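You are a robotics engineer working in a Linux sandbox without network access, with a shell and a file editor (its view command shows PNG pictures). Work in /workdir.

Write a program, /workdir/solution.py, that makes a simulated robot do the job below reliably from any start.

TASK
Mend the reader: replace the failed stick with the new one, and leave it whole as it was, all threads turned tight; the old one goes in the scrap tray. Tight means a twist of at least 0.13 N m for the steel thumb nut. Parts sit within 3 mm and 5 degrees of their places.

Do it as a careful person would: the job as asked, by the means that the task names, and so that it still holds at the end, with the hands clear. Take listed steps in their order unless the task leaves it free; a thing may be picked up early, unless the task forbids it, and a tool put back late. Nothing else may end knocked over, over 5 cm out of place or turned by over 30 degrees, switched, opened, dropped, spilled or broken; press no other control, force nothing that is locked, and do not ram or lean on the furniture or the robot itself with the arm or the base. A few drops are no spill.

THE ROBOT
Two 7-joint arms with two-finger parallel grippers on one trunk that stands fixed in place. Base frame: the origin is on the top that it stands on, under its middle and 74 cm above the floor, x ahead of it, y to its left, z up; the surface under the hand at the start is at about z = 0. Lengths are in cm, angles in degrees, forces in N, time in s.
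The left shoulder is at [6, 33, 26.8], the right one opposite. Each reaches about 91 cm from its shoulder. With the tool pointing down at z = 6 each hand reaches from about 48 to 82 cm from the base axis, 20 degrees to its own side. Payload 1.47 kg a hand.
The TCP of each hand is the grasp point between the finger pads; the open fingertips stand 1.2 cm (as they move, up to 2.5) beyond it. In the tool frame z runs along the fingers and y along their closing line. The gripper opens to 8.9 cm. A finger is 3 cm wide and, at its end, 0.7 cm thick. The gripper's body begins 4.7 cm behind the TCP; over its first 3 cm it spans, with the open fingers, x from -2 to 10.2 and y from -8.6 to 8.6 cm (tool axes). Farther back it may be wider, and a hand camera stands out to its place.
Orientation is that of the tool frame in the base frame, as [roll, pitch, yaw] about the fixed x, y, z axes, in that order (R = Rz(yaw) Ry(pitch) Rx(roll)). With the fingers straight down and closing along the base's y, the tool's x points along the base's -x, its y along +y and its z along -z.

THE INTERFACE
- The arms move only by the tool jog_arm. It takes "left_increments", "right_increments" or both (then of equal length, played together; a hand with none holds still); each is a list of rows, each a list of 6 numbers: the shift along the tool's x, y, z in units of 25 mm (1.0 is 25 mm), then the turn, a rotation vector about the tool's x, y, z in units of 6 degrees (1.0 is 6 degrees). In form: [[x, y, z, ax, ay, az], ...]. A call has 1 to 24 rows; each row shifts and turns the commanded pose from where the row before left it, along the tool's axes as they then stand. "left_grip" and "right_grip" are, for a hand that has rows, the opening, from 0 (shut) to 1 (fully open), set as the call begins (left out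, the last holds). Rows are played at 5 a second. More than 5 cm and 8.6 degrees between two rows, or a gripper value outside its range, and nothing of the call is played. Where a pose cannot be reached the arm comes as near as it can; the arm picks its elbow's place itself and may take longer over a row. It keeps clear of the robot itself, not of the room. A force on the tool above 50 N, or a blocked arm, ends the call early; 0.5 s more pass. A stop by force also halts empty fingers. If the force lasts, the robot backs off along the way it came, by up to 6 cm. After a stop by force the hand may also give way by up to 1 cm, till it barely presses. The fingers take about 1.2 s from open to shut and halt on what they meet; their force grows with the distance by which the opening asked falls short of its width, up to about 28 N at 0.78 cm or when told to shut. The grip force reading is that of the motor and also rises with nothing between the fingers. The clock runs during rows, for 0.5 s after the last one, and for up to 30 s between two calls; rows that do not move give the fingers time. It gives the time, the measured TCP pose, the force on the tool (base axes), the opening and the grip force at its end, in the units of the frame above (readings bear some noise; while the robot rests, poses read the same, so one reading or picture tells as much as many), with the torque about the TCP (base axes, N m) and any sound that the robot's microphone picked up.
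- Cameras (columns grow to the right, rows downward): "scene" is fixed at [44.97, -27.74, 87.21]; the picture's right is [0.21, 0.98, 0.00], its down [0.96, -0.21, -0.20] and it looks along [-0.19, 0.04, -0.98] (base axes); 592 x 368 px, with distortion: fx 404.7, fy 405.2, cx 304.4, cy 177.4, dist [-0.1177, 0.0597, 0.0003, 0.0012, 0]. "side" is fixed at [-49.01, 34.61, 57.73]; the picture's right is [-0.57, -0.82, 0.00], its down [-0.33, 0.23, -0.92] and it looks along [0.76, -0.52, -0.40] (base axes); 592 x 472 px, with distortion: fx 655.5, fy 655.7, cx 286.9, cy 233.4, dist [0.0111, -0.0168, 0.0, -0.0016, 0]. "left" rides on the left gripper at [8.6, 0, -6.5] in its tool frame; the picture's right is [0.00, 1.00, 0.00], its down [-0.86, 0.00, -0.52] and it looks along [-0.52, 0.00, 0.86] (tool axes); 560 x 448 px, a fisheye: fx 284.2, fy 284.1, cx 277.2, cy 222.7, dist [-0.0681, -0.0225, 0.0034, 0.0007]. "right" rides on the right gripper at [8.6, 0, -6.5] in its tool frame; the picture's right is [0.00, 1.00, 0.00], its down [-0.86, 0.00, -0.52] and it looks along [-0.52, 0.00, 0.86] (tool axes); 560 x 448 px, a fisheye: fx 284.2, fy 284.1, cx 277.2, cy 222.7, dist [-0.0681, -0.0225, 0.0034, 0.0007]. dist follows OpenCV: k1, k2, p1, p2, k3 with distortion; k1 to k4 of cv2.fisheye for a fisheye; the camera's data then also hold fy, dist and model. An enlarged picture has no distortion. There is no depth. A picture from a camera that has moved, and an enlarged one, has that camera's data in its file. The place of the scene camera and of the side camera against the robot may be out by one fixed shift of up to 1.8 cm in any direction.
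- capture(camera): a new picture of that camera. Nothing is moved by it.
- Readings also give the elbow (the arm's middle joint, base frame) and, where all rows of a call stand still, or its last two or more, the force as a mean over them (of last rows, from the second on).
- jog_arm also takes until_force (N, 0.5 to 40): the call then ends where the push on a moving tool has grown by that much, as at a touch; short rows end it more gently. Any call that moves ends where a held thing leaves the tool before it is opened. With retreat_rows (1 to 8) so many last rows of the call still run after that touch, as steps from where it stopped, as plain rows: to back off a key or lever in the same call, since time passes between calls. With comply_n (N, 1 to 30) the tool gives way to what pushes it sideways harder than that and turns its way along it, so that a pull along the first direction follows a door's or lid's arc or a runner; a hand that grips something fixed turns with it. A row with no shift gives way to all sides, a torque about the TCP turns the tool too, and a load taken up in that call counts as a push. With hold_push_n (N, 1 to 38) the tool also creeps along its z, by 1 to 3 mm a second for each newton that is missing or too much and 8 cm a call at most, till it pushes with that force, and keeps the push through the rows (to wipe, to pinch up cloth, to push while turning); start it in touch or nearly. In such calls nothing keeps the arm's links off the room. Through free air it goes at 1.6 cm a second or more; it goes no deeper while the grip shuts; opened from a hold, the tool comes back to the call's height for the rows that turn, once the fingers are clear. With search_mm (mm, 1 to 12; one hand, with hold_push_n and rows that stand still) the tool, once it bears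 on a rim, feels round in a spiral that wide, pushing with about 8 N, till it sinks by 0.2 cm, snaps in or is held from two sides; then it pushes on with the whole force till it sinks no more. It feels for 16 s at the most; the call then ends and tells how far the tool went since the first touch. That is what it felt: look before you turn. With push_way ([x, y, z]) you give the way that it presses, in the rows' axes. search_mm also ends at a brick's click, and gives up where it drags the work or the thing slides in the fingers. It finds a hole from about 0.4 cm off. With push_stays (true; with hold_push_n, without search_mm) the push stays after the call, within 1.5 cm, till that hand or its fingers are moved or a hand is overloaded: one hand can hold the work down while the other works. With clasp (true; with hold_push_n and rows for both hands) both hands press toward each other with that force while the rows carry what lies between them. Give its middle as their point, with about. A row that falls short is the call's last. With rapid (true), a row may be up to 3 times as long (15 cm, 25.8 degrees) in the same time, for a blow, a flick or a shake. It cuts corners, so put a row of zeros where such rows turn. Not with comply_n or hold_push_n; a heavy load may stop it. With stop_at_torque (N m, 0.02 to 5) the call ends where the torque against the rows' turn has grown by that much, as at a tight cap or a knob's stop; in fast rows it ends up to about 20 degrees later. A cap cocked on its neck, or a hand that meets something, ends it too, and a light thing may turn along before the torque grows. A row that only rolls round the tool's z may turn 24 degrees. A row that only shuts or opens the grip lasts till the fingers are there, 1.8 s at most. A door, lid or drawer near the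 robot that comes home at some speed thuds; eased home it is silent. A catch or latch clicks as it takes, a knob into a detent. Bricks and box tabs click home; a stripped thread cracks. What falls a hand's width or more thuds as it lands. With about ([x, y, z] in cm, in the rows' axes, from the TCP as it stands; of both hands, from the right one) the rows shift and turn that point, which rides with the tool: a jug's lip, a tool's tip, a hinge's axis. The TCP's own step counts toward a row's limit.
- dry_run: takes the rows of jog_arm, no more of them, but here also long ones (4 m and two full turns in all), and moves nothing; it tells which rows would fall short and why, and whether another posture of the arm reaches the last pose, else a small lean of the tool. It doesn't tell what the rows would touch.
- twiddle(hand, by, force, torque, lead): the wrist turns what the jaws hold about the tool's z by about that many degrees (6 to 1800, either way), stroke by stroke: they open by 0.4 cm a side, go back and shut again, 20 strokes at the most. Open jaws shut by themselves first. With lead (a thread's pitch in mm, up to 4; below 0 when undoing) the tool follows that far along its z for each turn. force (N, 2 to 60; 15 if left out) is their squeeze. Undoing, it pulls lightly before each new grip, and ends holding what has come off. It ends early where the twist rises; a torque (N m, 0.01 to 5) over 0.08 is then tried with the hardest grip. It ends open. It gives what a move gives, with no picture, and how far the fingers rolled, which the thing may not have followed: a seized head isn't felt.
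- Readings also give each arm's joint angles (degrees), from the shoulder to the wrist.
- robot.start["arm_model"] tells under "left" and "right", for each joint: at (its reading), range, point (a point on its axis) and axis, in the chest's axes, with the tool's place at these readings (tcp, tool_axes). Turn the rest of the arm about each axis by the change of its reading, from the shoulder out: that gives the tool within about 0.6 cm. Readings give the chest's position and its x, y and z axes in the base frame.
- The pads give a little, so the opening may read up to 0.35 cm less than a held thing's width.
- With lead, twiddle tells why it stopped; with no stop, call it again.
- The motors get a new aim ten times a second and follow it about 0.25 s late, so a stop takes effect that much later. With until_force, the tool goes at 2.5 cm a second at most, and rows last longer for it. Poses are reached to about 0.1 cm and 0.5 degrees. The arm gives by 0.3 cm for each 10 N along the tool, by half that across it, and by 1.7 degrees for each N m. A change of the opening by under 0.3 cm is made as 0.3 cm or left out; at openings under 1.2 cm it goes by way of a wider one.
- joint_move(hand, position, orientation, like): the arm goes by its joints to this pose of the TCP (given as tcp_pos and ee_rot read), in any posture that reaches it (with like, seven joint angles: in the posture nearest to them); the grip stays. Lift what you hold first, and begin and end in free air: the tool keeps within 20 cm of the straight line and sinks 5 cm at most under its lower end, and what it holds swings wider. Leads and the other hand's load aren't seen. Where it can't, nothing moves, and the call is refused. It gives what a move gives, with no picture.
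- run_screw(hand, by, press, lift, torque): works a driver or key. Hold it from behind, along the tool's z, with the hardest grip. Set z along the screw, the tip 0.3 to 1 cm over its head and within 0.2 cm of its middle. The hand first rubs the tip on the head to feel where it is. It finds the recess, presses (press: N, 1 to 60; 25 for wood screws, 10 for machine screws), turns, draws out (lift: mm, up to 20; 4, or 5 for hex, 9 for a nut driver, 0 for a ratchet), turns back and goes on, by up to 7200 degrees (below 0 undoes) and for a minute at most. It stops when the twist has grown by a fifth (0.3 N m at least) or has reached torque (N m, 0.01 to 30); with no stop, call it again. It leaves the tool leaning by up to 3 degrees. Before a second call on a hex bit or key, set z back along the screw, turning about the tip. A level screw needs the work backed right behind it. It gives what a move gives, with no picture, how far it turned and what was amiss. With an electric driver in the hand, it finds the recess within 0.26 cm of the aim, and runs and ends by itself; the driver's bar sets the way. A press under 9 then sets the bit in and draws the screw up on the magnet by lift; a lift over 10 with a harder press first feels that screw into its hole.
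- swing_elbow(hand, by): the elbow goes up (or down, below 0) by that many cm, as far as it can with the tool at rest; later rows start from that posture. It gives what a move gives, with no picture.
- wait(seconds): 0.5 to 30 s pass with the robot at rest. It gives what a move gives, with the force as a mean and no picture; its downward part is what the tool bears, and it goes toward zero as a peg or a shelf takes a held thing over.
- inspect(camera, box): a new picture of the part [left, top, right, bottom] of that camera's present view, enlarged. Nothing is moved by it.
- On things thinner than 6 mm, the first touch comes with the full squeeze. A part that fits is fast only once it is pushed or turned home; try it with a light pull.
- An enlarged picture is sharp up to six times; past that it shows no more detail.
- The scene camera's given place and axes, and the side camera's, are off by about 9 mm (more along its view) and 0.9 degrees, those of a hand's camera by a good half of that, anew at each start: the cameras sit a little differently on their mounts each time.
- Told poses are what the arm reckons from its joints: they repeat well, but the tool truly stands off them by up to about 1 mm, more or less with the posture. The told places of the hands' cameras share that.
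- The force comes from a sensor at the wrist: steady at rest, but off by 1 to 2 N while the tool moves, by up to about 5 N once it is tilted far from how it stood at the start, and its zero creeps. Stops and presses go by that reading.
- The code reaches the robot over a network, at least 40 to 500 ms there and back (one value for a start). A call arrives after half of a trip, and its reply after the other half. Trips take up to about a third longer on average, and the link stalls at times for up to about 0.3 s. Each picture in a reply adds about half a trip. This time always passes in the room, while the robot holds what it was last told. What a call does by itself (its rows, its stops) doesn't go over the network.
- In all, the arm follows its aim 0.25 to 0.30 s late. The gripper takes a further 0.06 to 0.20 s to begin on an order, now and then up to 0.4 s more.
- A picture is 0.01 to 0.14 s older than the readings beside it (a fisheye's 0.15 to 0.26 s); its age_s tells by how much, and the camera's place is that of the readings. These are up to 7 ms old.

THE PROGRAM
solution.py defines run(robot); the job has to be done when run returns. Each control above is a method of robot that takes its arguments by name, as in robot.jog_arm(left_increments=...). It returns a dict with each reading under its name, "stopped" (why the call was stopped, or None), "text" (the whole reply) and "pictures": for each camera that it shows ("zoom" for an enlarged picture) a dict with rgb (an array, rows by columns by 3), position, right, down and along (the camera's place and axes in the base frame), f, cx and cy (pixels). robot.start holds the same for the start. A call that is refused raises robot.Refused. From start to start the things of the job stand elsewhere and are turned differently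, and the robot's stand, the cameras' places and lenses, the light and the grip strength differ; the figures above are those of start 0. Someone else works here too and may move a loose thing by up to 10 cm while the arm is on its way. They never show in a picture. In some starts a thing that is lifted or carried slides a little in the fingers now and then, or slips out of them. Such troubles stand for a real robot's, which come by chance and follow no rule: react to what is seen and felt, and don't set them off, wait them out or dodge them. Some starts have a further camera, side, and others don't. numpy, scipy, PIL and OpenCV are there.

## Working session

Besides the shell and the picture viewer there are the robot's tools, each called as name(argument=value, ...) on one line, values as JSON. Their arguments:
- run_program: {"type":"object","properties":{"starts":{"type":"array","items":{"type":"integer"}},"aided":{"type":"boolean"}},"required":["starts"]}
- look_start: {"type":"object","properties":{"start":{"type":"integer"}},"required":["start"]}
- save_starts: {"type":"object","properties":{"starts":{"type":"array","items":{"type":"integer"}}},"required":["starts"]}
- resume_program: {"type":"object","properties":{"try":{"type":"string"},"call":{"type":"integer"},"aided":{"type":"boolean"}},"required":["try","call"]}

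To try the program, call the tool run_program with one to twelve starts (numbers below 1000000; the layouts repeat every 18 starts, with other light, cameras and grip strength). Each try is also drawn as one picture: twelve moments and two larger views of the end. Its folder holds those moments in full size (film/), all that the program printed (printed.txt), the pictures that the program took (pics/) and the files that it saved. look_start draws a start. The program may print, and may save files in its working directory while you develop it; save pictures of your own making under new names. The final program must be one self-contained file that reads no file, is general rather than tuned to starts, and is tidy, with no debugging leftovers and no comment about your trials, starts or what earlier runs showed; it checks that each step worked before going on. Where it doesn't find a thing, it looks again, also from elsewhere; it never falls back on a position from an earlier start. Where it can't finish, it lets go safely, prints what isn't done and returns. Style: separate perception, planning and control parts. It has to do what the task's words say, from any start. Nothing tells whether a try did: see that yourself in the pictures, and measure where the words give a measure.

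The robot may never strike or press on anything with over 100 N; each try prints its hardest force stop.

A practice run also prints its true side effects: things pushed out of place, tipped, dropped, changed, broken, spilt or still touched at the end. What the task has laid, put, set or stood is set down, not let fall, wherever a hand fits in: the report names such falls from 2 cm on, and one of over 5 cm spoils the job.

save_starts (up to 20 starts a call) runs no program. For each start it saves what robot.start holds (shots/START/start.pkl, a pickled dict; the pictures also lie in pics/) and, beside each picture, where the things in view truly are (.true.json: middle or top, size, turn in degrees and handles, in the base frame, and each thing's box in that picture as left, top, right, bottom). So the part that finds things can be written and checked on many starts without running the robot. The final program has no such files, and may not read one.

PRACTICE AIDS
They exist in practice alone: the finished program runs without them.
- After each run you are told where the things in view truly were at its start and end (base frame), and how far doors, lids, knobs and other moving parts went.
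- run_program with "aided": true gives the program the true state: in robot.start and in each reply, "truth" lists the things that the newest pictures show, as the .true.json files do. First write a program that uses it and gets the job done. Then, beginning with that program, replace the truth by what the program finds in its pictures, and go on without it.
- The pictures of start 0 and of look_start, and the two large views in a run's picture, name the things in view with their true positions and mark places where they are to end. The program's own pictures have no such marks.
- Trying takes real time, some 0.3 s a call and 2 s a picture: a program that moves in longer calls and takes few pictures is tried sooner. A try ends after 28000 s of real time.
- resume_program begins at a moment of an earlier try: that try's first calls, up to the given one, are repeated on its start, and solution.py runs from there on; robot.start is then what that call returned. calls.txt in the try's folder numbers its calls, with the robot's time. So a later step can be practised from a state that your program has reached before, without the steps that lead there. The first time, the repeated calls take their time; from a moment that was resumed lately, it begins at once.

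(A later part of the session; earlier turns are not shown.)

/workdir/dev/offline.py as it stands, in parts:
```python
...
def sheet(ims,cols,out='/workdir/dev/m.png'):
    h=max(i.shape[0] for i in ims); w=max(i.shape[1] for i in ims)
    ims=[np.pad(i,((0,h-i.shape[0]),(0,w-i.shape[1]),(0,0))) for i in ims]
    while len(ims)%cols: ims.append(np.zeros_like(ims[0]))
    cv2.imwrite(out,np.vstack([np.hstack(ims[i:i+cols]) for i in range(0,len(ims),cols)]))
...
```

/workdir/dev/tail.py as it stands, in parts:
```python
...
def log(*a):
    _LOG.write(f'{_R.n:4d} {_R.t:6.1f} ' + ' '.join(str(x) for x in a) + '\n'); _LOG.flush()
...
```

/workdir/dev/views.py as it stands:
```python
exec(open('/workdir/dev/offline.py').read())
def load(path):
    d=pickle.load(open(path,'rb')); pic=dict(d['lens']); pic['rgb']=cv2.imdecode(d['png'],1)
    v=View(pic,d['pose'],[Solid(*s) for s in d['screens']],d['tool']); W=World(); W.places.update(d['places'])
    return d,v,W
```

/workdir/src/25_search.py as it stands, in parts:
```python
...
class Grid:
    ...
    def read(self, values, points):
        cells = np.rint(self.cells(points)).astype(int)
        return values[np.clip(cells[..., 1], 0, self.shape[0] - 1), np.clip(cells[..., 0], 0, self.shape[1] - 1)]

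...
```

View /workdir/dev/m.png

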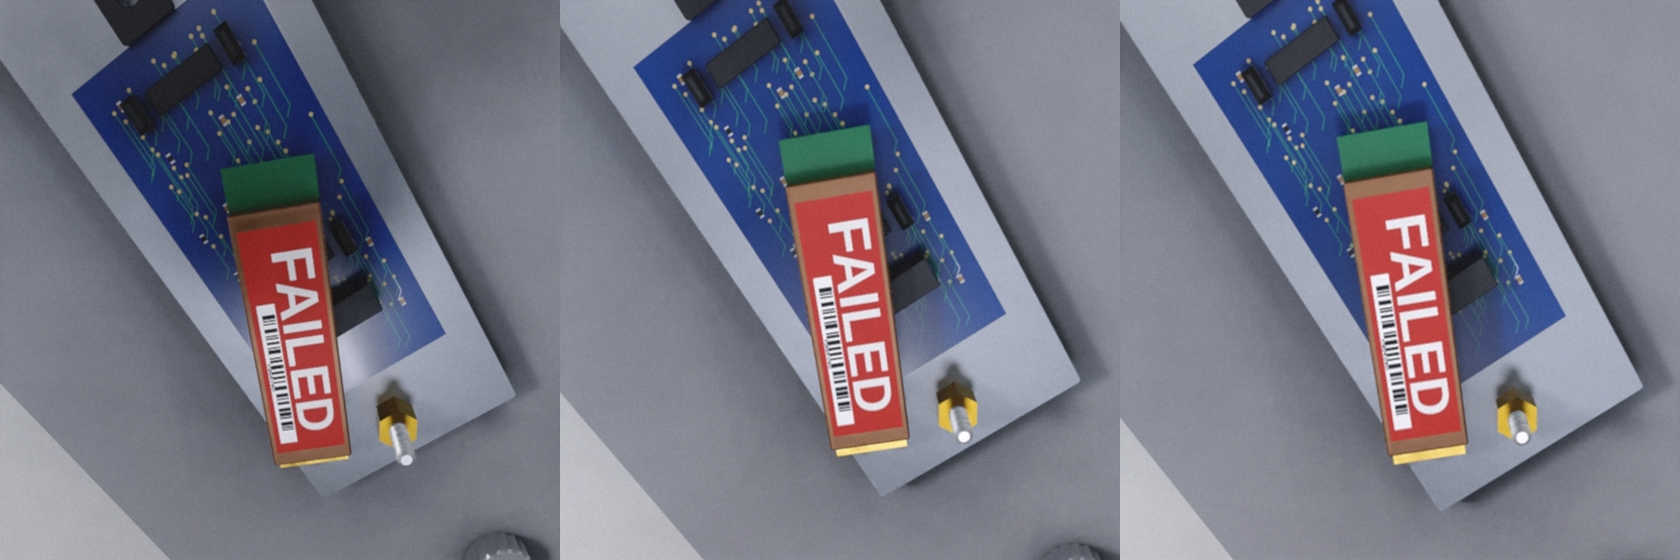

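```bash
cd /workdir && for s in 21 23; do echo == $s; awk '/===== 8/{f=1} /===== 9/{f=0} f' runs/031_start$s/log.txt | grep -v -E "ROUTE|APPROACH|RATE|REFIT" | sed 's/the commanded pose.*//' | cut -c1-215 | head -75; done
```

```text
== 21
 334  550.8 ===== 8 pull the plug
 334  550.8 CHOOSE_PAIR ('right', 88, 5) cpu 2.0
 335  557.5   jog_a l 14 [  0.02  -0.   -21.98   0.09   0.    -0.06] -> [25.86, 5.18, 34.02] [179.7, 0.0, -93.1] F [0.5, -0.1, -0.4] T [0.01, 0.09, -0.02] w 5.99 q [ 46 -27   7 124   3  83 -42]  
 336  562.4   joint l 1 [0. 0. 0. 0. 0. 0.] -> [-22.56, 49.46, 34.0] [180.0, 0.0, 150.2] F [0.7, 0.0, 0.0] T [0.0, 0.11, -0.01] w 5.99 q [-146  -29   -3  126   -2   83    2]  
 337  564.5   jog_a r 1 [0. 0. 0. 0. 0. 0.] grip=0.0 -> [-22.58, -49.45, 33.98] [-180.0, 0.2, -149.8] F [-0.7, -0.4, -0.4] T [0.05, -0.1, -0.02] w 0.0   
 338  569.6   joint r 1 [0. 0. 0. 0. 0. 0.] -> [25.73, 3.19, 34.02] [-179.9, 0.0, -58.3] F [-0.6, -0.2, 0.0] T [0.02, -0.1, -0.02] w 0.0 q [ 48 -13  12 112   3  81 117]  
 339  573.1   jog_a r 14 [  9.7    0.01  22.27  -0.14 -35.98  -0.03] -> [27.4, 0.38, 9.47] [-179.7, 36.0, -57.8] F [-0.5, -0.2, 0.1] T [0.0, -0.05, -0.07] w 0.0 q [ 49  -1  -5 147  58  42  54]  
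 341  575.0   jog_a l 1 [0. 0. 0. 0. 0. 0.] grip=2.6 -> [-22.54, 49.48, 33.99] [-179.9, 0.0, 150.1] F [0.7, 0.0, 0.0] T [0.0, 0.11, -0.01] w 2.6   
 342  578.9   joint l 1 [0. 0. 0. 0. 0. 0.] -> [25.98, 10.22, 34.05] [-179.9, -0.1, 86.9] F [0.7, -0.1, -0.6] T [0.0, 0.1, -0.01] w 2.6 q [  0 -43  32 128  21  90 112]  
 343  582.4   jog_a l 14 [  4.21  -0.03  23.65  -0.21 -15.11   0.02] -> [26.05, 11.69, 9.96] [179.9, 15.0, 86.7] F [0.6, -0.2, 0.0] T [0.03, 0.08, -0.03] w 2.6 q [  9 -33  37 167  50  42  91]  
 345  585.6   jog_a r 11 [-0.39  0.02  4.91  0.13  0.16  0.06] force=6 -> [25.69, 3.11, 5.77] [-179.7, 36.0, -57.7] F [-0.4, -0.3, 0.2] T [-0.01, -0.05, -0.06] w 0.0 q [ 52   7  -2 145  69  37  48]  
 346  587.8   jog_a r 9 [ 0.65 -0.    0.89  0.02  0.05  0.09] force=4 -> [25.73, 3.19, 5.06] [179.9, 35.5, -58.0] F [-0.5, 0.1, 0.4] T [-0.04, -0.04, -0.04] w 0.0   STOP stopped in row 8 (right hand): the force on t
 347  589.0   jog_a r 3 [0.18 0.02 0.21 0.   0.   0.  ] -> [25.74, 3.18, 5.05] [180.0, 35.8, -57.9] F [-2.3, 0.2, 7.4] T [-0.01, 0.02, -0.06] w 0.0   
 348  590.2   jog_a r 3 [0.17 0.05 0.21 0.   0.   0.  ] -> [25.74, 3.17, 5.05] [-179.9, 35.8, -57.8] F [-2.2, -1.0, 12.0] T [-0.06, 0.04, -0.03] w 0.0   
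 349  591.4   jog_a r 3 [0.19 0.07 0.19 0.   0.   0.  ] -> [25.74, 3.17, 5.04] [-179.8, 35.9, -57.7] F [-4.3, -1.4, 18.8] T [-0.06, 0.1, -0.1] w 0.0   
 350  592.6   jog_a r 3 [0.12 0.15 0.11 0.   0.   0.  ] -> [25.73, 3.16, 5.04] [-179.5, 36.0, -57.6] F [-3.8, -0.7, 22.6] T [-0.03, 0.1, -0.08] w 0.0   
 351  593.8   jog_a r 3 [0.06 0.13 0.04 0.   0.   0.  ] -> [25.73, 3.15, 5.04] [-179.4, 36.0, -57.5] F [-3.0, -1.3, 24.4] T [-0.04, 0.07, -0.04] w 0.0   
 352  595.0   jog_a r 3 [ 0.05  0.12 -0.01  0.    0.    0.  ] -> [25.72, 3.15, 5.04] [-179.1, 36.1, -57.3] F [-1.2, 1.4, 22.6] T [0.01, 0.04, 0.0] w 0.0   
 353  596.2   jog_a r 3 [0.05 0.04 0.05 0.   0.   0.  ] -> [25.72, 3.14, 5.04] [-179.0, 36.2, -57.2] F [-1.0, 3.1, 21.7] T [0.09, 0.02, -0.04] w 0.0   
 354  597.4   jog_a r 3 [0.04 0.01 0.08 0.   0.   0.  ] -> [25.72, 3.14, 5.04] [-179.0, 36.2, -57.2] F [-1.5, 2.4, 24.1] T [0.08, 0.06, -0.04] w 0.0   
 356  599.9   jog_a l 8 [ 0.03  0.07  3.07  0.15  0.04 -0.14] force=6 -> [26.03, 10.85, 6.97] [-180.0, 15.0, 86.7] F [0.7, -0.2, -0.1] T [0.03, 0.1, -0.03] w 2.6   
 357  601.9   jog_a l 7 [ 0.02  0.01  2.39 -0.01 -0.   -0.06] force=5 -> [26.03, 10.26, 4.7] [179.9, 15.0, 86.7] F [0.4, -0.3, -0.3] T [0.02, 0.06, -0.02] w 2.6   
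 357  601.9 COME_DOWN True cpu 0.0
 358  603.3   jog_a l 1 [0. 0. 0. 0. 0. 0.] grip=0.47 -> [26.0, 10.27, 4.69] [-180.0, 15.0, 86.7] F [-1.0, -0.3, 0.0] T [0.02, 0.06, -0.04] w 1.48   
 358  603.3 CLOSE_ON True cpu 0.0
 359  604.5   jog_a l 3 [-0.04 -0.   -0.14  0.    0.    0.  ] -> [26.0, 10.26, 4.69] [179.9, 14.9, 86.7] F [0.6, -0.7, -3.8] T [0.05, 0.01, -0.02] w 1.48   
 360  605.7   jog_a l 3 [-0.04  0.   -0.14  0.    0.    0.  ] -> [26.0, 10.26, 4.7] [179.9, 14.9, 86.7] F [1.6, -0.6, -7.4] T [0.06, 0.0, -0.02] w 1.48   
 361  606.9   jog_a l 3 [-0.04  0.   -0.14  0.    0.    0.  ] -> [25.98, 10.26, 4.7] [179.8, 14.8, 86.7] F [3.8, -2.2, -14.0] T [0.09, -0.05, 0.0] w 1.48   
 362  608.1   jog_a l 3 [-0.04  0.   -0.14  0.    0.    0.  ] -> [25.93, 10.25, 4.7] [180.0, 14.8, 86.7] F [3.0, -2.9, -15.9] T [0.06, 0.03, 0.01] w 1.48   
 363  609.3   jog_a l 3 [-0.04  0.   -0.14  0.    0.    0.  ] -> [25.89, 10.23, 4.8] [180.0, 14.7, 86.8] F [3.6, -3.5, -18.3] T [0.07, -0.01, 0.02] w 1.48   
 364  610.5   jog_a l 3 [-0.04  0.   -0.14  0.    0.    0.  ] -> [25.82, 10.24, 4.9] [-179.8, 14.6, 86.8] F [2.9, -4.6, -20.0] T [0.14, 0.03, 0.0] w 1.48   
 365  611.7   jog_a l 3 [-0.04 -0.   -0.14  0.    0.    0.  ] -> [25.82, 10.22, 5.0] [-179.8, 14.6, 86.8] F [3.4, -5.1, -21.2] T [0.1, 0.02, 0.01] w 1.48   
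 366  613.1   jog_a l 4 [ 0.09 -0.2   0.66  0.21  0.41  0.  ] -> [25.79, 10.27, 4.72] [-179.8, 14.2, 87.0] F [4.0, 1.4, -10.4] T [0.1, 0.06, -0.02] w 1.48   
 367  614.9   jog_a r 6 [-0.83 -0.55 -0.89  0.63 -0.71 -0.64] -> [25.63, 3.07, 5.11] [-179.1, 36.7, -57.4] F [-2.3, -0.7, 4.5] T [-0.02, 0.03, -0.08] w 0.0   
 368  616.3   jog_a l 1 [0. 0. 0. 0. 0. 0.] grip=2.6 -> [25.82, 10.19, 4.86] [-179.7, 14.1, 86.9] F [0.6, -0.2, -0.3] T [0.01, 0.08, -0.03] w 2.55   
 369  618.3   jog_a l 7 [-0.02  0.01 -7.9   0.05  0.35 -0.07] -> [25.94, 12.1, 12.7] [-179.7, 14.2, 87.0] F [0.7, 0.0, -0.6] T [-0.02, 0.1, -0.04] w 2.55 q [  9 -40  34 166  45  50  94]  
 370  620.3   jog_a r 7 [ 0.01  0.11 -8.06  0.02 -0.5   0.17] -> [28.08, -1.15, 11.51] [-179.2, 36.8, -57.7] F [-0.2, -0.2, 0.0] T [0.0, -0.02, -0.05] w 0.0 q [ 46  -5  -6 148  55  46  55]  
 371  624.0   jog_a r 14 [ -7.66  -0.09 -20.75  -0.72  36.73  -0.09] -> [28.07, -1.3, 33.96] [-179.8, 0.0, -58.1] F [-0.3, -0.3, -0.4] T [0.04, -0.04, -0.03] w 0.0 q [ 39 -19  14 117   4  81 109]  
 372  629.0   joint r 1 [0. 0. 0. 0. 0. 0.] -> [-22.59, -49.45, 34.0] [-180.0, -0.1, -149.9] F [-0.6, -0.2, -0.1] T [0.02, -0.09, -0.03] w 0.0 q [-145  -29   -4  126   -2   83    2]  
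 372  629.0 CHOOSE_PAIR ('right', 88, 5) cpu 2.2
 373  635.1   jog_a l 14 [ -3.7    0.72 -20.99  -0.32  14.13  -0.1 ] -> [26.76, 11.31, 34.04] [-179.7, -0.1, 87.2] F [0.6, -0.1, -0.6] T [0.01, 0.08, -0.01] w 2.55 q [  0 -42  30 128  20  90 111]  
 374  638.7   joint l 1 [0. 0. 0. 0. 0. 0.] -> [-22.57, 49.42, 33.95] [179.9, 0.1, 150.0] F [0.5, 0.2, -0.5] T [-0.03, 0.07, 0.0] w 2.55 q [-146  -29   -3  126   -2   83    2]  
 375  639.6   jog_a r 1 [0. 0. 0. 0. 0. 0.] grip=0.0 -> [-22.59, -49.46, 34.01] [-180.0, -0.1, -149.9] F [-0.5, -0.4, -0.1] T [0.04, -0.06, -0.03] w 0.0   
 376  644.5   joint r 1 [0. 0. 0. 0. 0. 0.] -> [25.71, 3.18, 34.02] [180.0, 0.0, -58.0] F [-0.6, -0.4, -0.6] T [0.04, -0.08, -0.02] w 0.0 q [ 47 -13  13 112   3  81 117]  
 377  648.0   jog_a r 14 [  9.72  -0.02  22.26   0.   -36.     0.02] -> [27.54, 0.42, 9.5] [180.0, 36.0, -58.2] F [-0.6, -0.4, 0.1] T [0.01, -0.07, -0.08] w 0.0 q [ 48  -1  -4 147  58  42  54]  
 379  649.2   jog_a l 1 [0. 0. 0. 0. 0. 0.] grip=2.6 -> [-22.56, 49.5, 34.02] [-180.0, 0.0, 149.9] F [0.9, -0.1, -0.6] T [0.01, 0.12, 0.0] w 2.55   
 380  654.1   joint l 1 [0. 0. 0. 0. 0. 0.] -> [25.74, 10.26, 33.99] [179.9, -0.3, 87.4] F [0.2, -0.2, -0.5] T [0.03, 0.03, 0.0] w 2.55 q [ 12 -40  26 129  16  88 119]  
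 381  657.6   jog_a l 14 [  4.16  -0.06  23.67  -0.2  -15.21  -0.13] -> [25.81, 11.62, 9.93] [179.8, 15.2, 87.7] F [0.2, -0.3, -0.1] T [0.04, 0.02, -0.01] w 2.55 q [ 21 -31  26 169  43  37  98]  
 383  660.8   jog_a r 11 [-0.43  0.15  4.97 -0.45  0.2  -0.79] force=6 -> [25.59, 3.07, 5.7] [179.9, 36.0, -57.3] F [-0.5, -0.2, 0.1] T [-0.01, -0.06, -0.06] w 0.0 q [ 50   7   0 145  68  38  48]  
 384  662.7   jog_a r 9 [ 0.64 -0.01  0.88  0.03  0.06 -0.03] force=4 -> [25.63, 3.05, 5.06] [179.9, 36.0, -57.3] F [-0.6, 0.0, 0.6] T [-0.06, -0.1, -0.08] w 0.0   STOP stopped in row 7 (right hand): the force on th
 385  663.9   jog_a r 3 [0.18 0.01 0.21 0.   0.   0.  ] -> [25.63, 3.04, 5.05] [179.9, 36.1, -57.3] F [-2.6, -2.6, 8.5] T [-0.11, -0.02, -0.07] w 0.0   
 386  665.1   jog_a r 3 [0.19 0.05 0.2  0.   0.   0.  ] -> [25.63, 3.04, 5.05] [180.0, 36.3, -57.2] F [-4.0, -2.2, 12.8] T [-0.09, 0.04, -0.09] w 0.0   
 387  666.3   jog_a r 3 [0.18 0.08 0.2  0.   0.   0.  ] -> [25.61, 3.05, 5.04] [-179.8, 35.9, -57.0] F [-6.3, -4.9, 20.7] T [-0.12, 0.06, -0.16] w 0.0   
 388  667.5   jog_a r 3 [0.17 0.17 0.14 0.   0.   0.  ] -> [25.61, 3.03, 5.04] [-179.4, 36.1, -56.7] F [-5.2, -2.0, 23.2] T [-0.02, 0.11, -0.12] w 0.0   
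 389  668.7   jog_a r 3 [0.16 0.17 0.16 0.   0.   0.  ] -> [25.6, 3.02, 5.04] [-179.0, 36.2, -56.5] F [-3.4, -0.8, 26.4] T [-0.03, 0.05, -0.09] w 0.0   
 390  669.9   jog_a r 3 [0.12 0.12 0.1  0.   0.   0.  ] -> [25.6, 3.01, 5.03] [-178.9, 36.3, -56.4] F [-4.6, -0.1, 30.7] T [-0.04, 0.09, -0.12] w 0.0   
 391  671.1   jog_a r 3 [0.02 0.13 0.03 0.   0.   0.  ] -> [25.58, 3.0, 5.04] [-178.5, 36.3, -56.2] F [-1.6, 2.5, 27.9] T [0.07, -0.01, -0.06] w 0.0   
 392  672.3   jog_a r 3 [0.06 0.03 0.09 0.   0.   0.  ] -> [25.59, 3.0, 5.03] [-178.5, 36.4, -56.2] F [-2.1, 1.6, 30.7] T [0.05, 0.02, -0.05] w 0.0   
 393  673.5   jog_a r 3 [0.02 0.06 0.03 0.   0.   0.  ] -> [25.59, 3.0, 5.03] [-178.5, 36.4, -56.2] F [-2.6, 0.7, 33.4] T [0.04, 0.05, -0.05] w 0.0   
 394  674.7   jog_a r 3 [-0.01  0.08 -0.04  0.    0.    0.  ] -> [25.58, 3.0, 5.03] [-178.3, 36.3, -56.1] F [-1.3, 1.2, 32.8] T [0.04, 0.02, -0.01] w 0.0   
 396  677.2   jog_a l 8 [ 0.05  0.04  3.08  0.19  0.15 -0.02] force=6 -> [25.86, 10.87, 6.94] [179.8, 15.2, 87.7] F [0.4, -0.2, -0.4] T [0.0, 0.06, -0.02] w 2.55   
 397  679.2   jog_a l 7 [ 0.01 -0.01  2.39  0.06  0.06 -0.01] force=5 -> [25.8, 10.25, 4.66] [179.8, 15.2, 87.7] F [0.3, 0.1, -0.4] T [-0.04, 0.04, -0.02] w 2.55   
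 397  679.2 COME_DOWN True cpu 0.0
 398  680.6   jog_a l 1 [0. 0. 0. 0. 0. 0.] grip=0.47 -> [25.8, 10.25, 4.66] [-179.7, 15.3, 87.9] F [-0.2, -0.2, -0.5] T [-0.03, 0.06, -0.04] w 1.48   
 398  680.6 CLOSE_ON True cpu 0.0
 399  681.8   jog_a l 3 [-0.04 -0.   -0.14  0.    0.    0.  ] -> [25.8, 10.25, 4.66] [-179.8, 15.2, 87.9] F [0.9, -0.5, -4.1] T [0.01, 0.02, -0.02] w 1.48   
 400  683.0   jog_a l 3 [-0.04 -0.   -0.14  0.    0.    0.  ] -> [25.79, 10.23, 4.67] [-179.9, 15.0, 87.9] F [2.8, -1.8, -10.6] T [-0.01, -0.02, -0.01] w 1.48   
 401  684.2   jog_a l 3 [-0.04 -0.   -0.14  0.    0.    0.  ] -> [25.78, 10.24, 4.67] [-179.9, 14.9, 87.9] F [4.1, -2.5, -13.6] T [0.02, -0.01, -0.01] w 1.48   
 402  685.4   jog_a l 3 [-0.04 -0.   -0.14  0.    0.    0.  ] -> [25.77, 10.24, 4.68] [-179.9, 14.9, 87.9] F [5.1, -3.2, -16.6] T [0.01, -0.04, 0.01] w 1.48   
 403  686.6   jog_a l 3 [-0.04 -0.   -0.14  0.    0.    0.  ] -> [25.68, 10.29, 4.7] [-179.7, 14.8, 87.9] F [4.1, -4.5, -20.4] T [0.04, -0.04, 0.02] w 1.48   
 404  687.8   jog_a l 3 [-0.04 -0.   -0.14  0.    0.    0.  ] -> [25.87, 10.17, 5.55] [-179.9, 15.1, 87.9] F [0.3, 0.1, -0.5] T [-0.04, 0.03, -0.02] w 1.51  HEARD pop 
 405  689.4   jog_a l 5 [-0.23 -0.01 -0.74  0.22 -0.17 -0.12] force=8 -> [25.85, 10.19, 6.39] [-179.9, 15.1, 87.9] F [0.2, 0.0, -0.7] T [-0.03, 0.02, -0.02] w 1.51   
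 406  690.4   jog_a l 2 [-0.09  0.05 -0.11 -0.2   0.2  -0.  ] -> [25.84, 10.1, 6.48] [-179.8, 15.1, 87.9] F [0.3, 0.1, -0.8] T [-0.05, 0.04, -0.03] w 1.51   
 407  692.4   jog_a r 7 [-1.06 -0.85 -1.08  1.09 -0.31 -0.96] -> [25.49, 3.02, 5.04] [-178.1, 36.1, -55.8] F [-2.0, -0.3, 4.1] T [-0.06, -0.06, -0.05] w 0.0   
 408  694.4   jog_a r 7 [-0.08  0.07 -7.97  0.02  0.19 -0.25] -> [27.91, -1.03, 11.49] [-178.0, 36.0, -55.7] F [-0.3, 0.1, 0.0] T [-0.05, -0.03, -0.03] w 0.0 q [ 45  -6  -4 148  55  45  54]  
== 23
 341  590.1 ===== 8 pull the plug
 341  590.1 CHOOSE_PAIR ('right', 232, 5) cpu 2.7
 342  597.7   jog_a l 14 [ -0.     0.03 -21.99   0.09  -0.03  -0.08] -> [21.16, -3.49, 33.98] [179.9, -0.2, -109.7] F [-0.4, -0.2, -0.3] T [0.08, -0.04, 0.0] w 5.98 q [ 35 -18  27 115   8  82 -50]  
 343  602.4   joint l 1 [0. 0. 0. 0. 0. 0.] -> [-22.58, 49.46, 33.98] [-179.9, -0.1, 150.3] F [-0.2, -0.2, -0.2] T [0.06, -0.02, 0.0] w 5.98 q [-146  -29   -3  126   -2   83    2]  
 344  604.6   jog_a r 1 [0. 0. 0. 0. 0. 0.] grip=0.0 -> [-22.51, -49.5, 34.01] [179.8, 0.0, -150.1] F [-0.3, -0.9, 0.0] T [0.13, -0.04, -0.01] w 0.0   
 345  609.3   joint r 1 [0. 0. 0. 0. 0. 0.] -> [20.12, -6.48, 34.03] [-179.9, 0.0, -40.0] F [-0.5, -0.6, -0.1] T [0.09, -0.07, -0.01] w 0.0 q [ 36 -37  18 129  11  86  90]  
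 346  612.9   jog_a r 14 [  9.69  -0.01  22.29  -0.16 -35.9   -0.02] -> [22.64, -8.6, 9.5] [179.8, 35.9, -39.9] F [0.0, -0.6, 0.7] T [0.03, -0.04, -0.06] w 0.0 q [ 38 -11  -4 156  43  55  42]  
 348  614.8   jog_a l 1 [0. 0. 0. 0. 0. 0.] grip=2.6 -> [-22.58, 49.46, 33.97] [-179.9, -0.1, 150.2] F [-0.2, 0.0, -0.2] T [0.03, -0.02, 0.0] w 2.59   
 349  619.4   joint l 1 [0. 0. 0. 0. 0. 0.] -> [22.74, 1.21, 33.99] [-179.7, -0.2, 70.1] F [-0.5, 0.0, -0.2] T [0.04, -0.04, 0.01] w 2.59 q [ 33 -25  23 121  10  83 123]  
 350  622.9   jog_a l 14 [  4.17   0.08  23.66  -0.05 -15.1    0.06] -> [23.28, 2.61, 9.92] [179.9, 14.9, 70.2] F [-0.2, 0.1, 0.0] T [0.02, -0.02, 0.02] w 2.59 q [ 38 -15  20 158  34  31  99]  
 352  626.2   jog_a r 11 [-0.4  -0.02  4.95  0.12 -0.11  0.05] force=6 -> [20.1, -6.44, 5.68] [179.8, 35.9, -39.9] F [0.0, -0.9, 0.9] T [0.06, -0.06, -0.08] w 0.0 q [ 42  -5   0 158  53  46  38]  
 353  628.2   jog_a r 9 [ 0.66 -0.    0.86  0.06 -0.03  0.03] force=4 -> [20.12, -6.5, 5.11] [179.7, 35.9, -40.0] F [-0.1, -1.3, 1.6] T [0.06, -0.01, -0.07] w 0.0   STOP stopped in row 8 (right hand): the force on t
 354  629.5   jog_a r 3 [0.17 0.04 0.22 0.   0.   0.  ] -> [20.14, -6.49, 5.1] [179.7, 36.0, -40.0] F [-2.4, -3.1, 10.9] T [0.02, 0.06, -0.09] w 0.0   
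 355  630.7   jog_a r 3 [0.16 0.1  0.2  0.   0.   0.  ] -> [20.14, -6.5, 5.09] [179.9, 36.1, -39.9] F [-2.3, -2.7, 15.9] T [0.05, 0.1, -0.07] w 0.0   
 356  632.0   jog_a r 3 [0.15 0.14 0.19 0.   0.   0.  ] -> [20.14, -6.51, 5.09] [-179.9, 36.3, -39.8] F [-4.9, -2.0, 25.0] T [0.04, 0.2, -0.1] w 0.0   
 357  633.2   jog_a r 3 [-0.03  0.18  0.05  0.    0.    0.  ] -> [20.13, -6.52, 5.09] [-179.6, 36.1, -39.6] F [-1.7, -0.7, 22.7] T [0.09, 0.07, -0.06] w 0.0   
 358  634.4   jog_a r 3 [0.04 0.1  0.07 0.   0.   0.  ] -> [20.13, -6.53, 5.09] [-179.4, 36.3, -39.5] F [-2.1, 1.1, 25.0] T [0.12, 0.14, -0.05] w 0.0   
 359  635.7   jog_a r 3 [-0.03  0.07  0.05  0.    0.    0.  ] -> [20.12, -6.53, 5.09] [-179.3, 36.1, -39.4] F [-0.9, 0.5, 24.5] T [0.14, 0.06, -0.05] w 0.0   
 360  636.9   jog_a r 3 [0.01 0.06 0.04 0.   0.   0.  ] -> [20.12, -6.54, 5.09] [-179.1, 36.2, -39.3] F [-1.1, 2.8, 23.5] T [0.21, 0.02, -0.08] w 0.0   
 361  638.2   jog_a r 3 [-0.01  0.02  0.08  0.    0.    0.  ] -> [20.12, -6.54, 5.09] [-179.0, 36.1, -39.3] F [0.0, 1.9, 26.2] T [0.18, 0.04, -0.04] w 0.0   
 363  640.8   jog_a l 8 [-0.04  0.03  3.11 -0.06  0.02  0.04] force=6 -> [23.0, 1.8, 7.03] [179.9, 15.0, 70.2] F [-0.1, 0.2, -0.1] T [0.01, 0.0, 0.02] w 2.59   
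 364  643.0   jog_a l 8 [ 0.01 -0.    2.43  0.02  0.    0.05] force=5 -> [22.75, 1.19, 4.6] [179.9, 14.9, 70.2] F [-0.1, 0.1, -0.3] T [0.01, 0.01, 0.02] w 2.59   
 364  643.0 COME_DOWN True cpu 0.0
 365  644.4   jog_a l 1 [0. 0. 0. 0. 0. 0.] grip=0.47 -> [22.77, 1.21, 4.58] [-179.9, 14.9, 70.2] F [-2.8, 0.7, 0.2] T [0.03, 0.05, -0.01] w 1.47   
 365  644.4 CLOSE_ON True cpu 0.0
 366  645.7   jog_a l 3 [-0.04 -0.   -0.14  0.    0.    0.  ] -> [22.76, 1.21, 4.58] [-179.9, 14.9, 70.2] F [-2.4, -0.9, -5.6] T [0.06, 0.03, 0.0] w 1.47   
 367  646.9   jog_a l 3 [-0.04 -0.   -0.14  0.    0.    0.  ] -> [22.75, 1.21, 4.58] [179.9, 14.8, 70.2] F [0.5, -0.8, -10.0] T [0.08, -0.04, 0.01] w 1.47   
 368  648.2   jog_a l 3 [-0.04  0.   -0.14  0.    0.    0.  ] -> [22.75, 1.2, 4.61] [179.9, 14.7, 70.3] F [1.2, -1.1, -15.5] T [0.14, -0.07, 0.01] w 1.47   
 369  649.4   jog_a l 3 [-0.04  0.   -0.14  0.    0.    0.  ] -> [22.76, 1.19, 4.65] [-180.0, 14.7, 70.2] F [-1.2, -0.5, -16.0] T [0.16, -0.06, 0.01] w 1.47   
 370  650.6   jog_a l 3 [-0.04 -0.   -0.14  0.    0.    0.  ] -> [22.72, 1.15, 4.85] [179.9, 14.6, 70.2] F [1.5, -0.8, -18.2] T [0.19, -0.08, 0.03] w 1.47   
 371  651.9   jog_a l 3 [-0.04  0.   -0.14  0.    0.    0.  ] -> [22.72, 1.14, 4.89] [-180.0, 14.6, 70.2] F [-0.7, -1.4, -18.2] T [0.23, -0.06, 0.01] w 1.47   
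 372  653.1   jog_a l 3 [-0.04 -0.   -0.14  0.    0.    0.  ] -> [22.74, 1.14, 4.98] [-180.0, 14.6, 70.2] F [-1.3, -2.5, -19.7] T [0.2, -0.07, 0.01] w 1.47   
 373  654.0   jog_a l 3 [-0.04 -0.   -0.14  0.    0.    0.  ] -> [22.97, 0.93, 5.4] [179.8, 15.0, 70.3] F [0.0, 0.0, -0.4] T [0.03, 0.02, 0.01] w 1.47  HEARD pop, pop STOP stopped in row 2 (right hand): the force on
 374  655.9   jog_a l 6 [-0.01 -0.28 -0.8   0.33  0.1   0.1 ] force=8 -> [22.68, 1.37, 6.06] [179.9, 14.9, 70.2] F [-0.2, -0.2, -0.2] T [0.06, -0.02, 0.02] w 1.47  HEARD snap 
 375  657.1   jog_a l 2 [ 0.15 -0.14  0.09 -0.2   0.    0.  ] -> [22.56, 1.44, 5.92] [179.9, 14.9, 70.2] F [-0.2, -0.1, 0.0] T [0.04, -0.01, 0.01] w 1.47   
 376  659.0   jog_a r 6 [-0.44 -0.68 -0.9   0.89 -0.2  -0.57] -> [20.62, -6.3, 6.04] [-178.1, 36.1, -38.9] F [0.3, -0.6, 0.7] T [0.04, 0.0, -0.03] w 0.0   
 377  661.0   jog_a r 7 [-0.37 -0.47 -8.89  0.66 -0.01 -0.32] -> [24.57, -9.39, 13.48] [-177.2, 36.2, -38.5] F [-0.1, -0.8, 1.3] T [0.03, -0.1, -0.07] w 0.0 q [ 34 -17  -5 154  38  61  44]  
 378  664.8   jog_a r 14 [ -6.94  -0.48 -18.95  -2.71  36.19  -0.88] -> [24.55, -9.33, 33.97] [-179.9, -0.2, -38.7] F [-0.7, -0.4, -0.2] T [0.05, -0.1, 0.0] w 0.0 q [ 31 -36  15 130   8  86  81]  
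 379  669.0   joint r 1 [0. 0. 0. 0. 0. 0.] -> [-22.64, -49.47, 33.96] [179.9, 0.1, -150.2] F [-0.3, -0.5, 0.0] T [0.08, -0.04, 0.0] w 0.0 q [-145  -29   -4  126   -2   83    2]  
 380  674.9   jog_a l 24 [ 6.18 19.05 -2.68 11.73 -0.05 43.69] -> [42.25, -6.69, 6.98] [-179.8, 14.7, 24.9] F [-0.2, -0.2, -0.1] T [0.06, -0.01, 0.01] w 1.47 q [ 30  29  14 106   8  52  62]  
 383  676.6   jog_a l 4 [ 0.83  0.2   1.71 -0.23 -4.63 -0.07] -> [42.55, -6.76, 5.11] [179.8, 19.2, 24.8] F [0.1, -0.2, -0.2] T [0.06, 0.03, 0.0] w 1.47   
 384  679.5   jog_a l 11 [ 0.28 -0.    0.8   0.    0.    0.  ] force=4.5 -> [42.55, -6.79, 4.21] [179.8, 19.2, 24.9] F [-0.3, -0.1, 0.0] T [0.05, -0.02, 0.02] w 1.47   
 384  679.5 THREAD_ON True cpu 0.0
 385  680.9   jog_a l 4 [ 0.11 -0.    0.33  0.    0.    0.  ] force=7 -> [42.54, -6.77, 3.97] [179.8, 19.2, 24.8] F [0.1, -0.5, 1.1] T [0.04, 0.02, 0.0] w 1.47   
 385  680.9 SLIDE_ON True cpu 0.0
 386  682.0   jog_a l 1 [0. 0. 0. 0. 0. 0.] grip=2.6 -> [42.55, -6.78, 3.86] [179.8, 19.2, 24.8] F [-0.3, -0.3, -0.2] T [0.06, -0.03, 0.01] w 2.55   
 387  683.4   jog_a l 4 [-1.48  0.01 -4.25  0.    0.    0.  ] -> [42.58, -6.74, 8.4] [179.7, 19.2, 24.8] F [-0.1, -0.3, -0.5] T [0.05, 0.02, 0.0] w 2.55 q [ 27  30  16 103  12  56  59]  
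 389  683.4 PRINT CONFIRM plug True [-0.14 -0.    0.   -0.01 -0.02 -0.  ]
```

```bash
cd /workdir && grep -h "REFIT plug" runs/031_start2[0-3]/log.txt | cut -c1-150; python3 - <<'E'
exec(open('/workdir/dev/views.py').read())
import re
fs=[]
for s in (20,22):
    for l in open(f'runs/031_start{s}/log.txt'):
        if 'REFIT plug' in l or 'REFIT first nut' in l: fs.append(f'runs/031_start{s}/v_{int(l.split()[0]):04d}.pkl')
sheet([cv2.resize(load(f)[1].rgb[:,:,::-1],(400,400)) for f in fs[:8]],4)
E
```

```text
 365  705.5 REFIT plug on left True rating 0.94 moved [ 0.01 -0.01 -0.    0.01  2.2  -0.  ] ERR [-0.02 -0.04  0.03] yaw -0.1 tilt 1
 372  716.2 REFIT plug on first nut True rating 0.98 moved [ 0.06  0.02 -0.   -0.   -0.   -0.  ] ERR [0.05 0.06 0.02] yaw -0.0 tilt 0
 524 1008.7 REFIT plug on left True rating 0.90 moved [ 0.12  0.   -0.16 -0.01 -2.2  -0.  ] ERR [-0.12 -0.08 -0.13] yaw -60.6 tilt 0
 543 1039.4 REFIT plug on reader True rating 0.98 moved [ 0.03  0.01 -0.    0.02 -0.01  0.  ] ERR [ 0.01 -0.    0.01] yaw -61.0 tilt 0
 413  708.8 REFIT plug on left True rating 0.88 moved [ 0.06  0.   -0.02 -0.    2.71 -0.  ] ERR [0.01 0.06 0.06] yaw -0.3 tilt 3
 420  717.5 REFIT plug on second nut True rating 0.96 moved [-0.05 -0.   -0.    0.02 -0.   -0.  ] ERR [-0.04 -0.05  0.02] yaw -0.3 tilt 0
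 380  760.0 REFIT plug on left True rating 0.92 moved [ 0.04 -0.   -0.01  0.    4.44 -0.  ] ERR [-0.06  0.04  0.01] yaw -0.9 tilt 3
 387  771.7 REFIT plug on second nut True rating 0.97 moved [-0.1  -0.   -0.   -0.01 -0.   -0.  ] ERR [-0.03  0.02  0.02] yaw 0.2 tilt 0
 517 1032.4 REFIT plug on right True rating 0.87 moved [-0.07  0.01 -0.14 -0.01 -2.56  0.  ] ERR [ 0.14  0.14 -0.13] yaw -59.6 tilt 0
 532 1056.2 REFIT plug on reader True rating 0.86 moved [-0.04 -0.   -0.   -0.    0.    0.  ] ERR [0.14 0.05 0.05] yaw -60.0 tilt 0
 382  674.9 REFIT plug on left True rating 0.91 moved [-0.06  0.    0.04 -0.    4.42 -0.  ] ERR [0.   0.02 0.06] yaw -0.2 tilt 3
 389  683.4 REFIT plug on first nut True rating 0.87 moved [-0.14 -0.    0.   -0.01 -0.02 -0.  ] ERR [0.16 0.03 0.02] yaw -0.0 tilt 0
```

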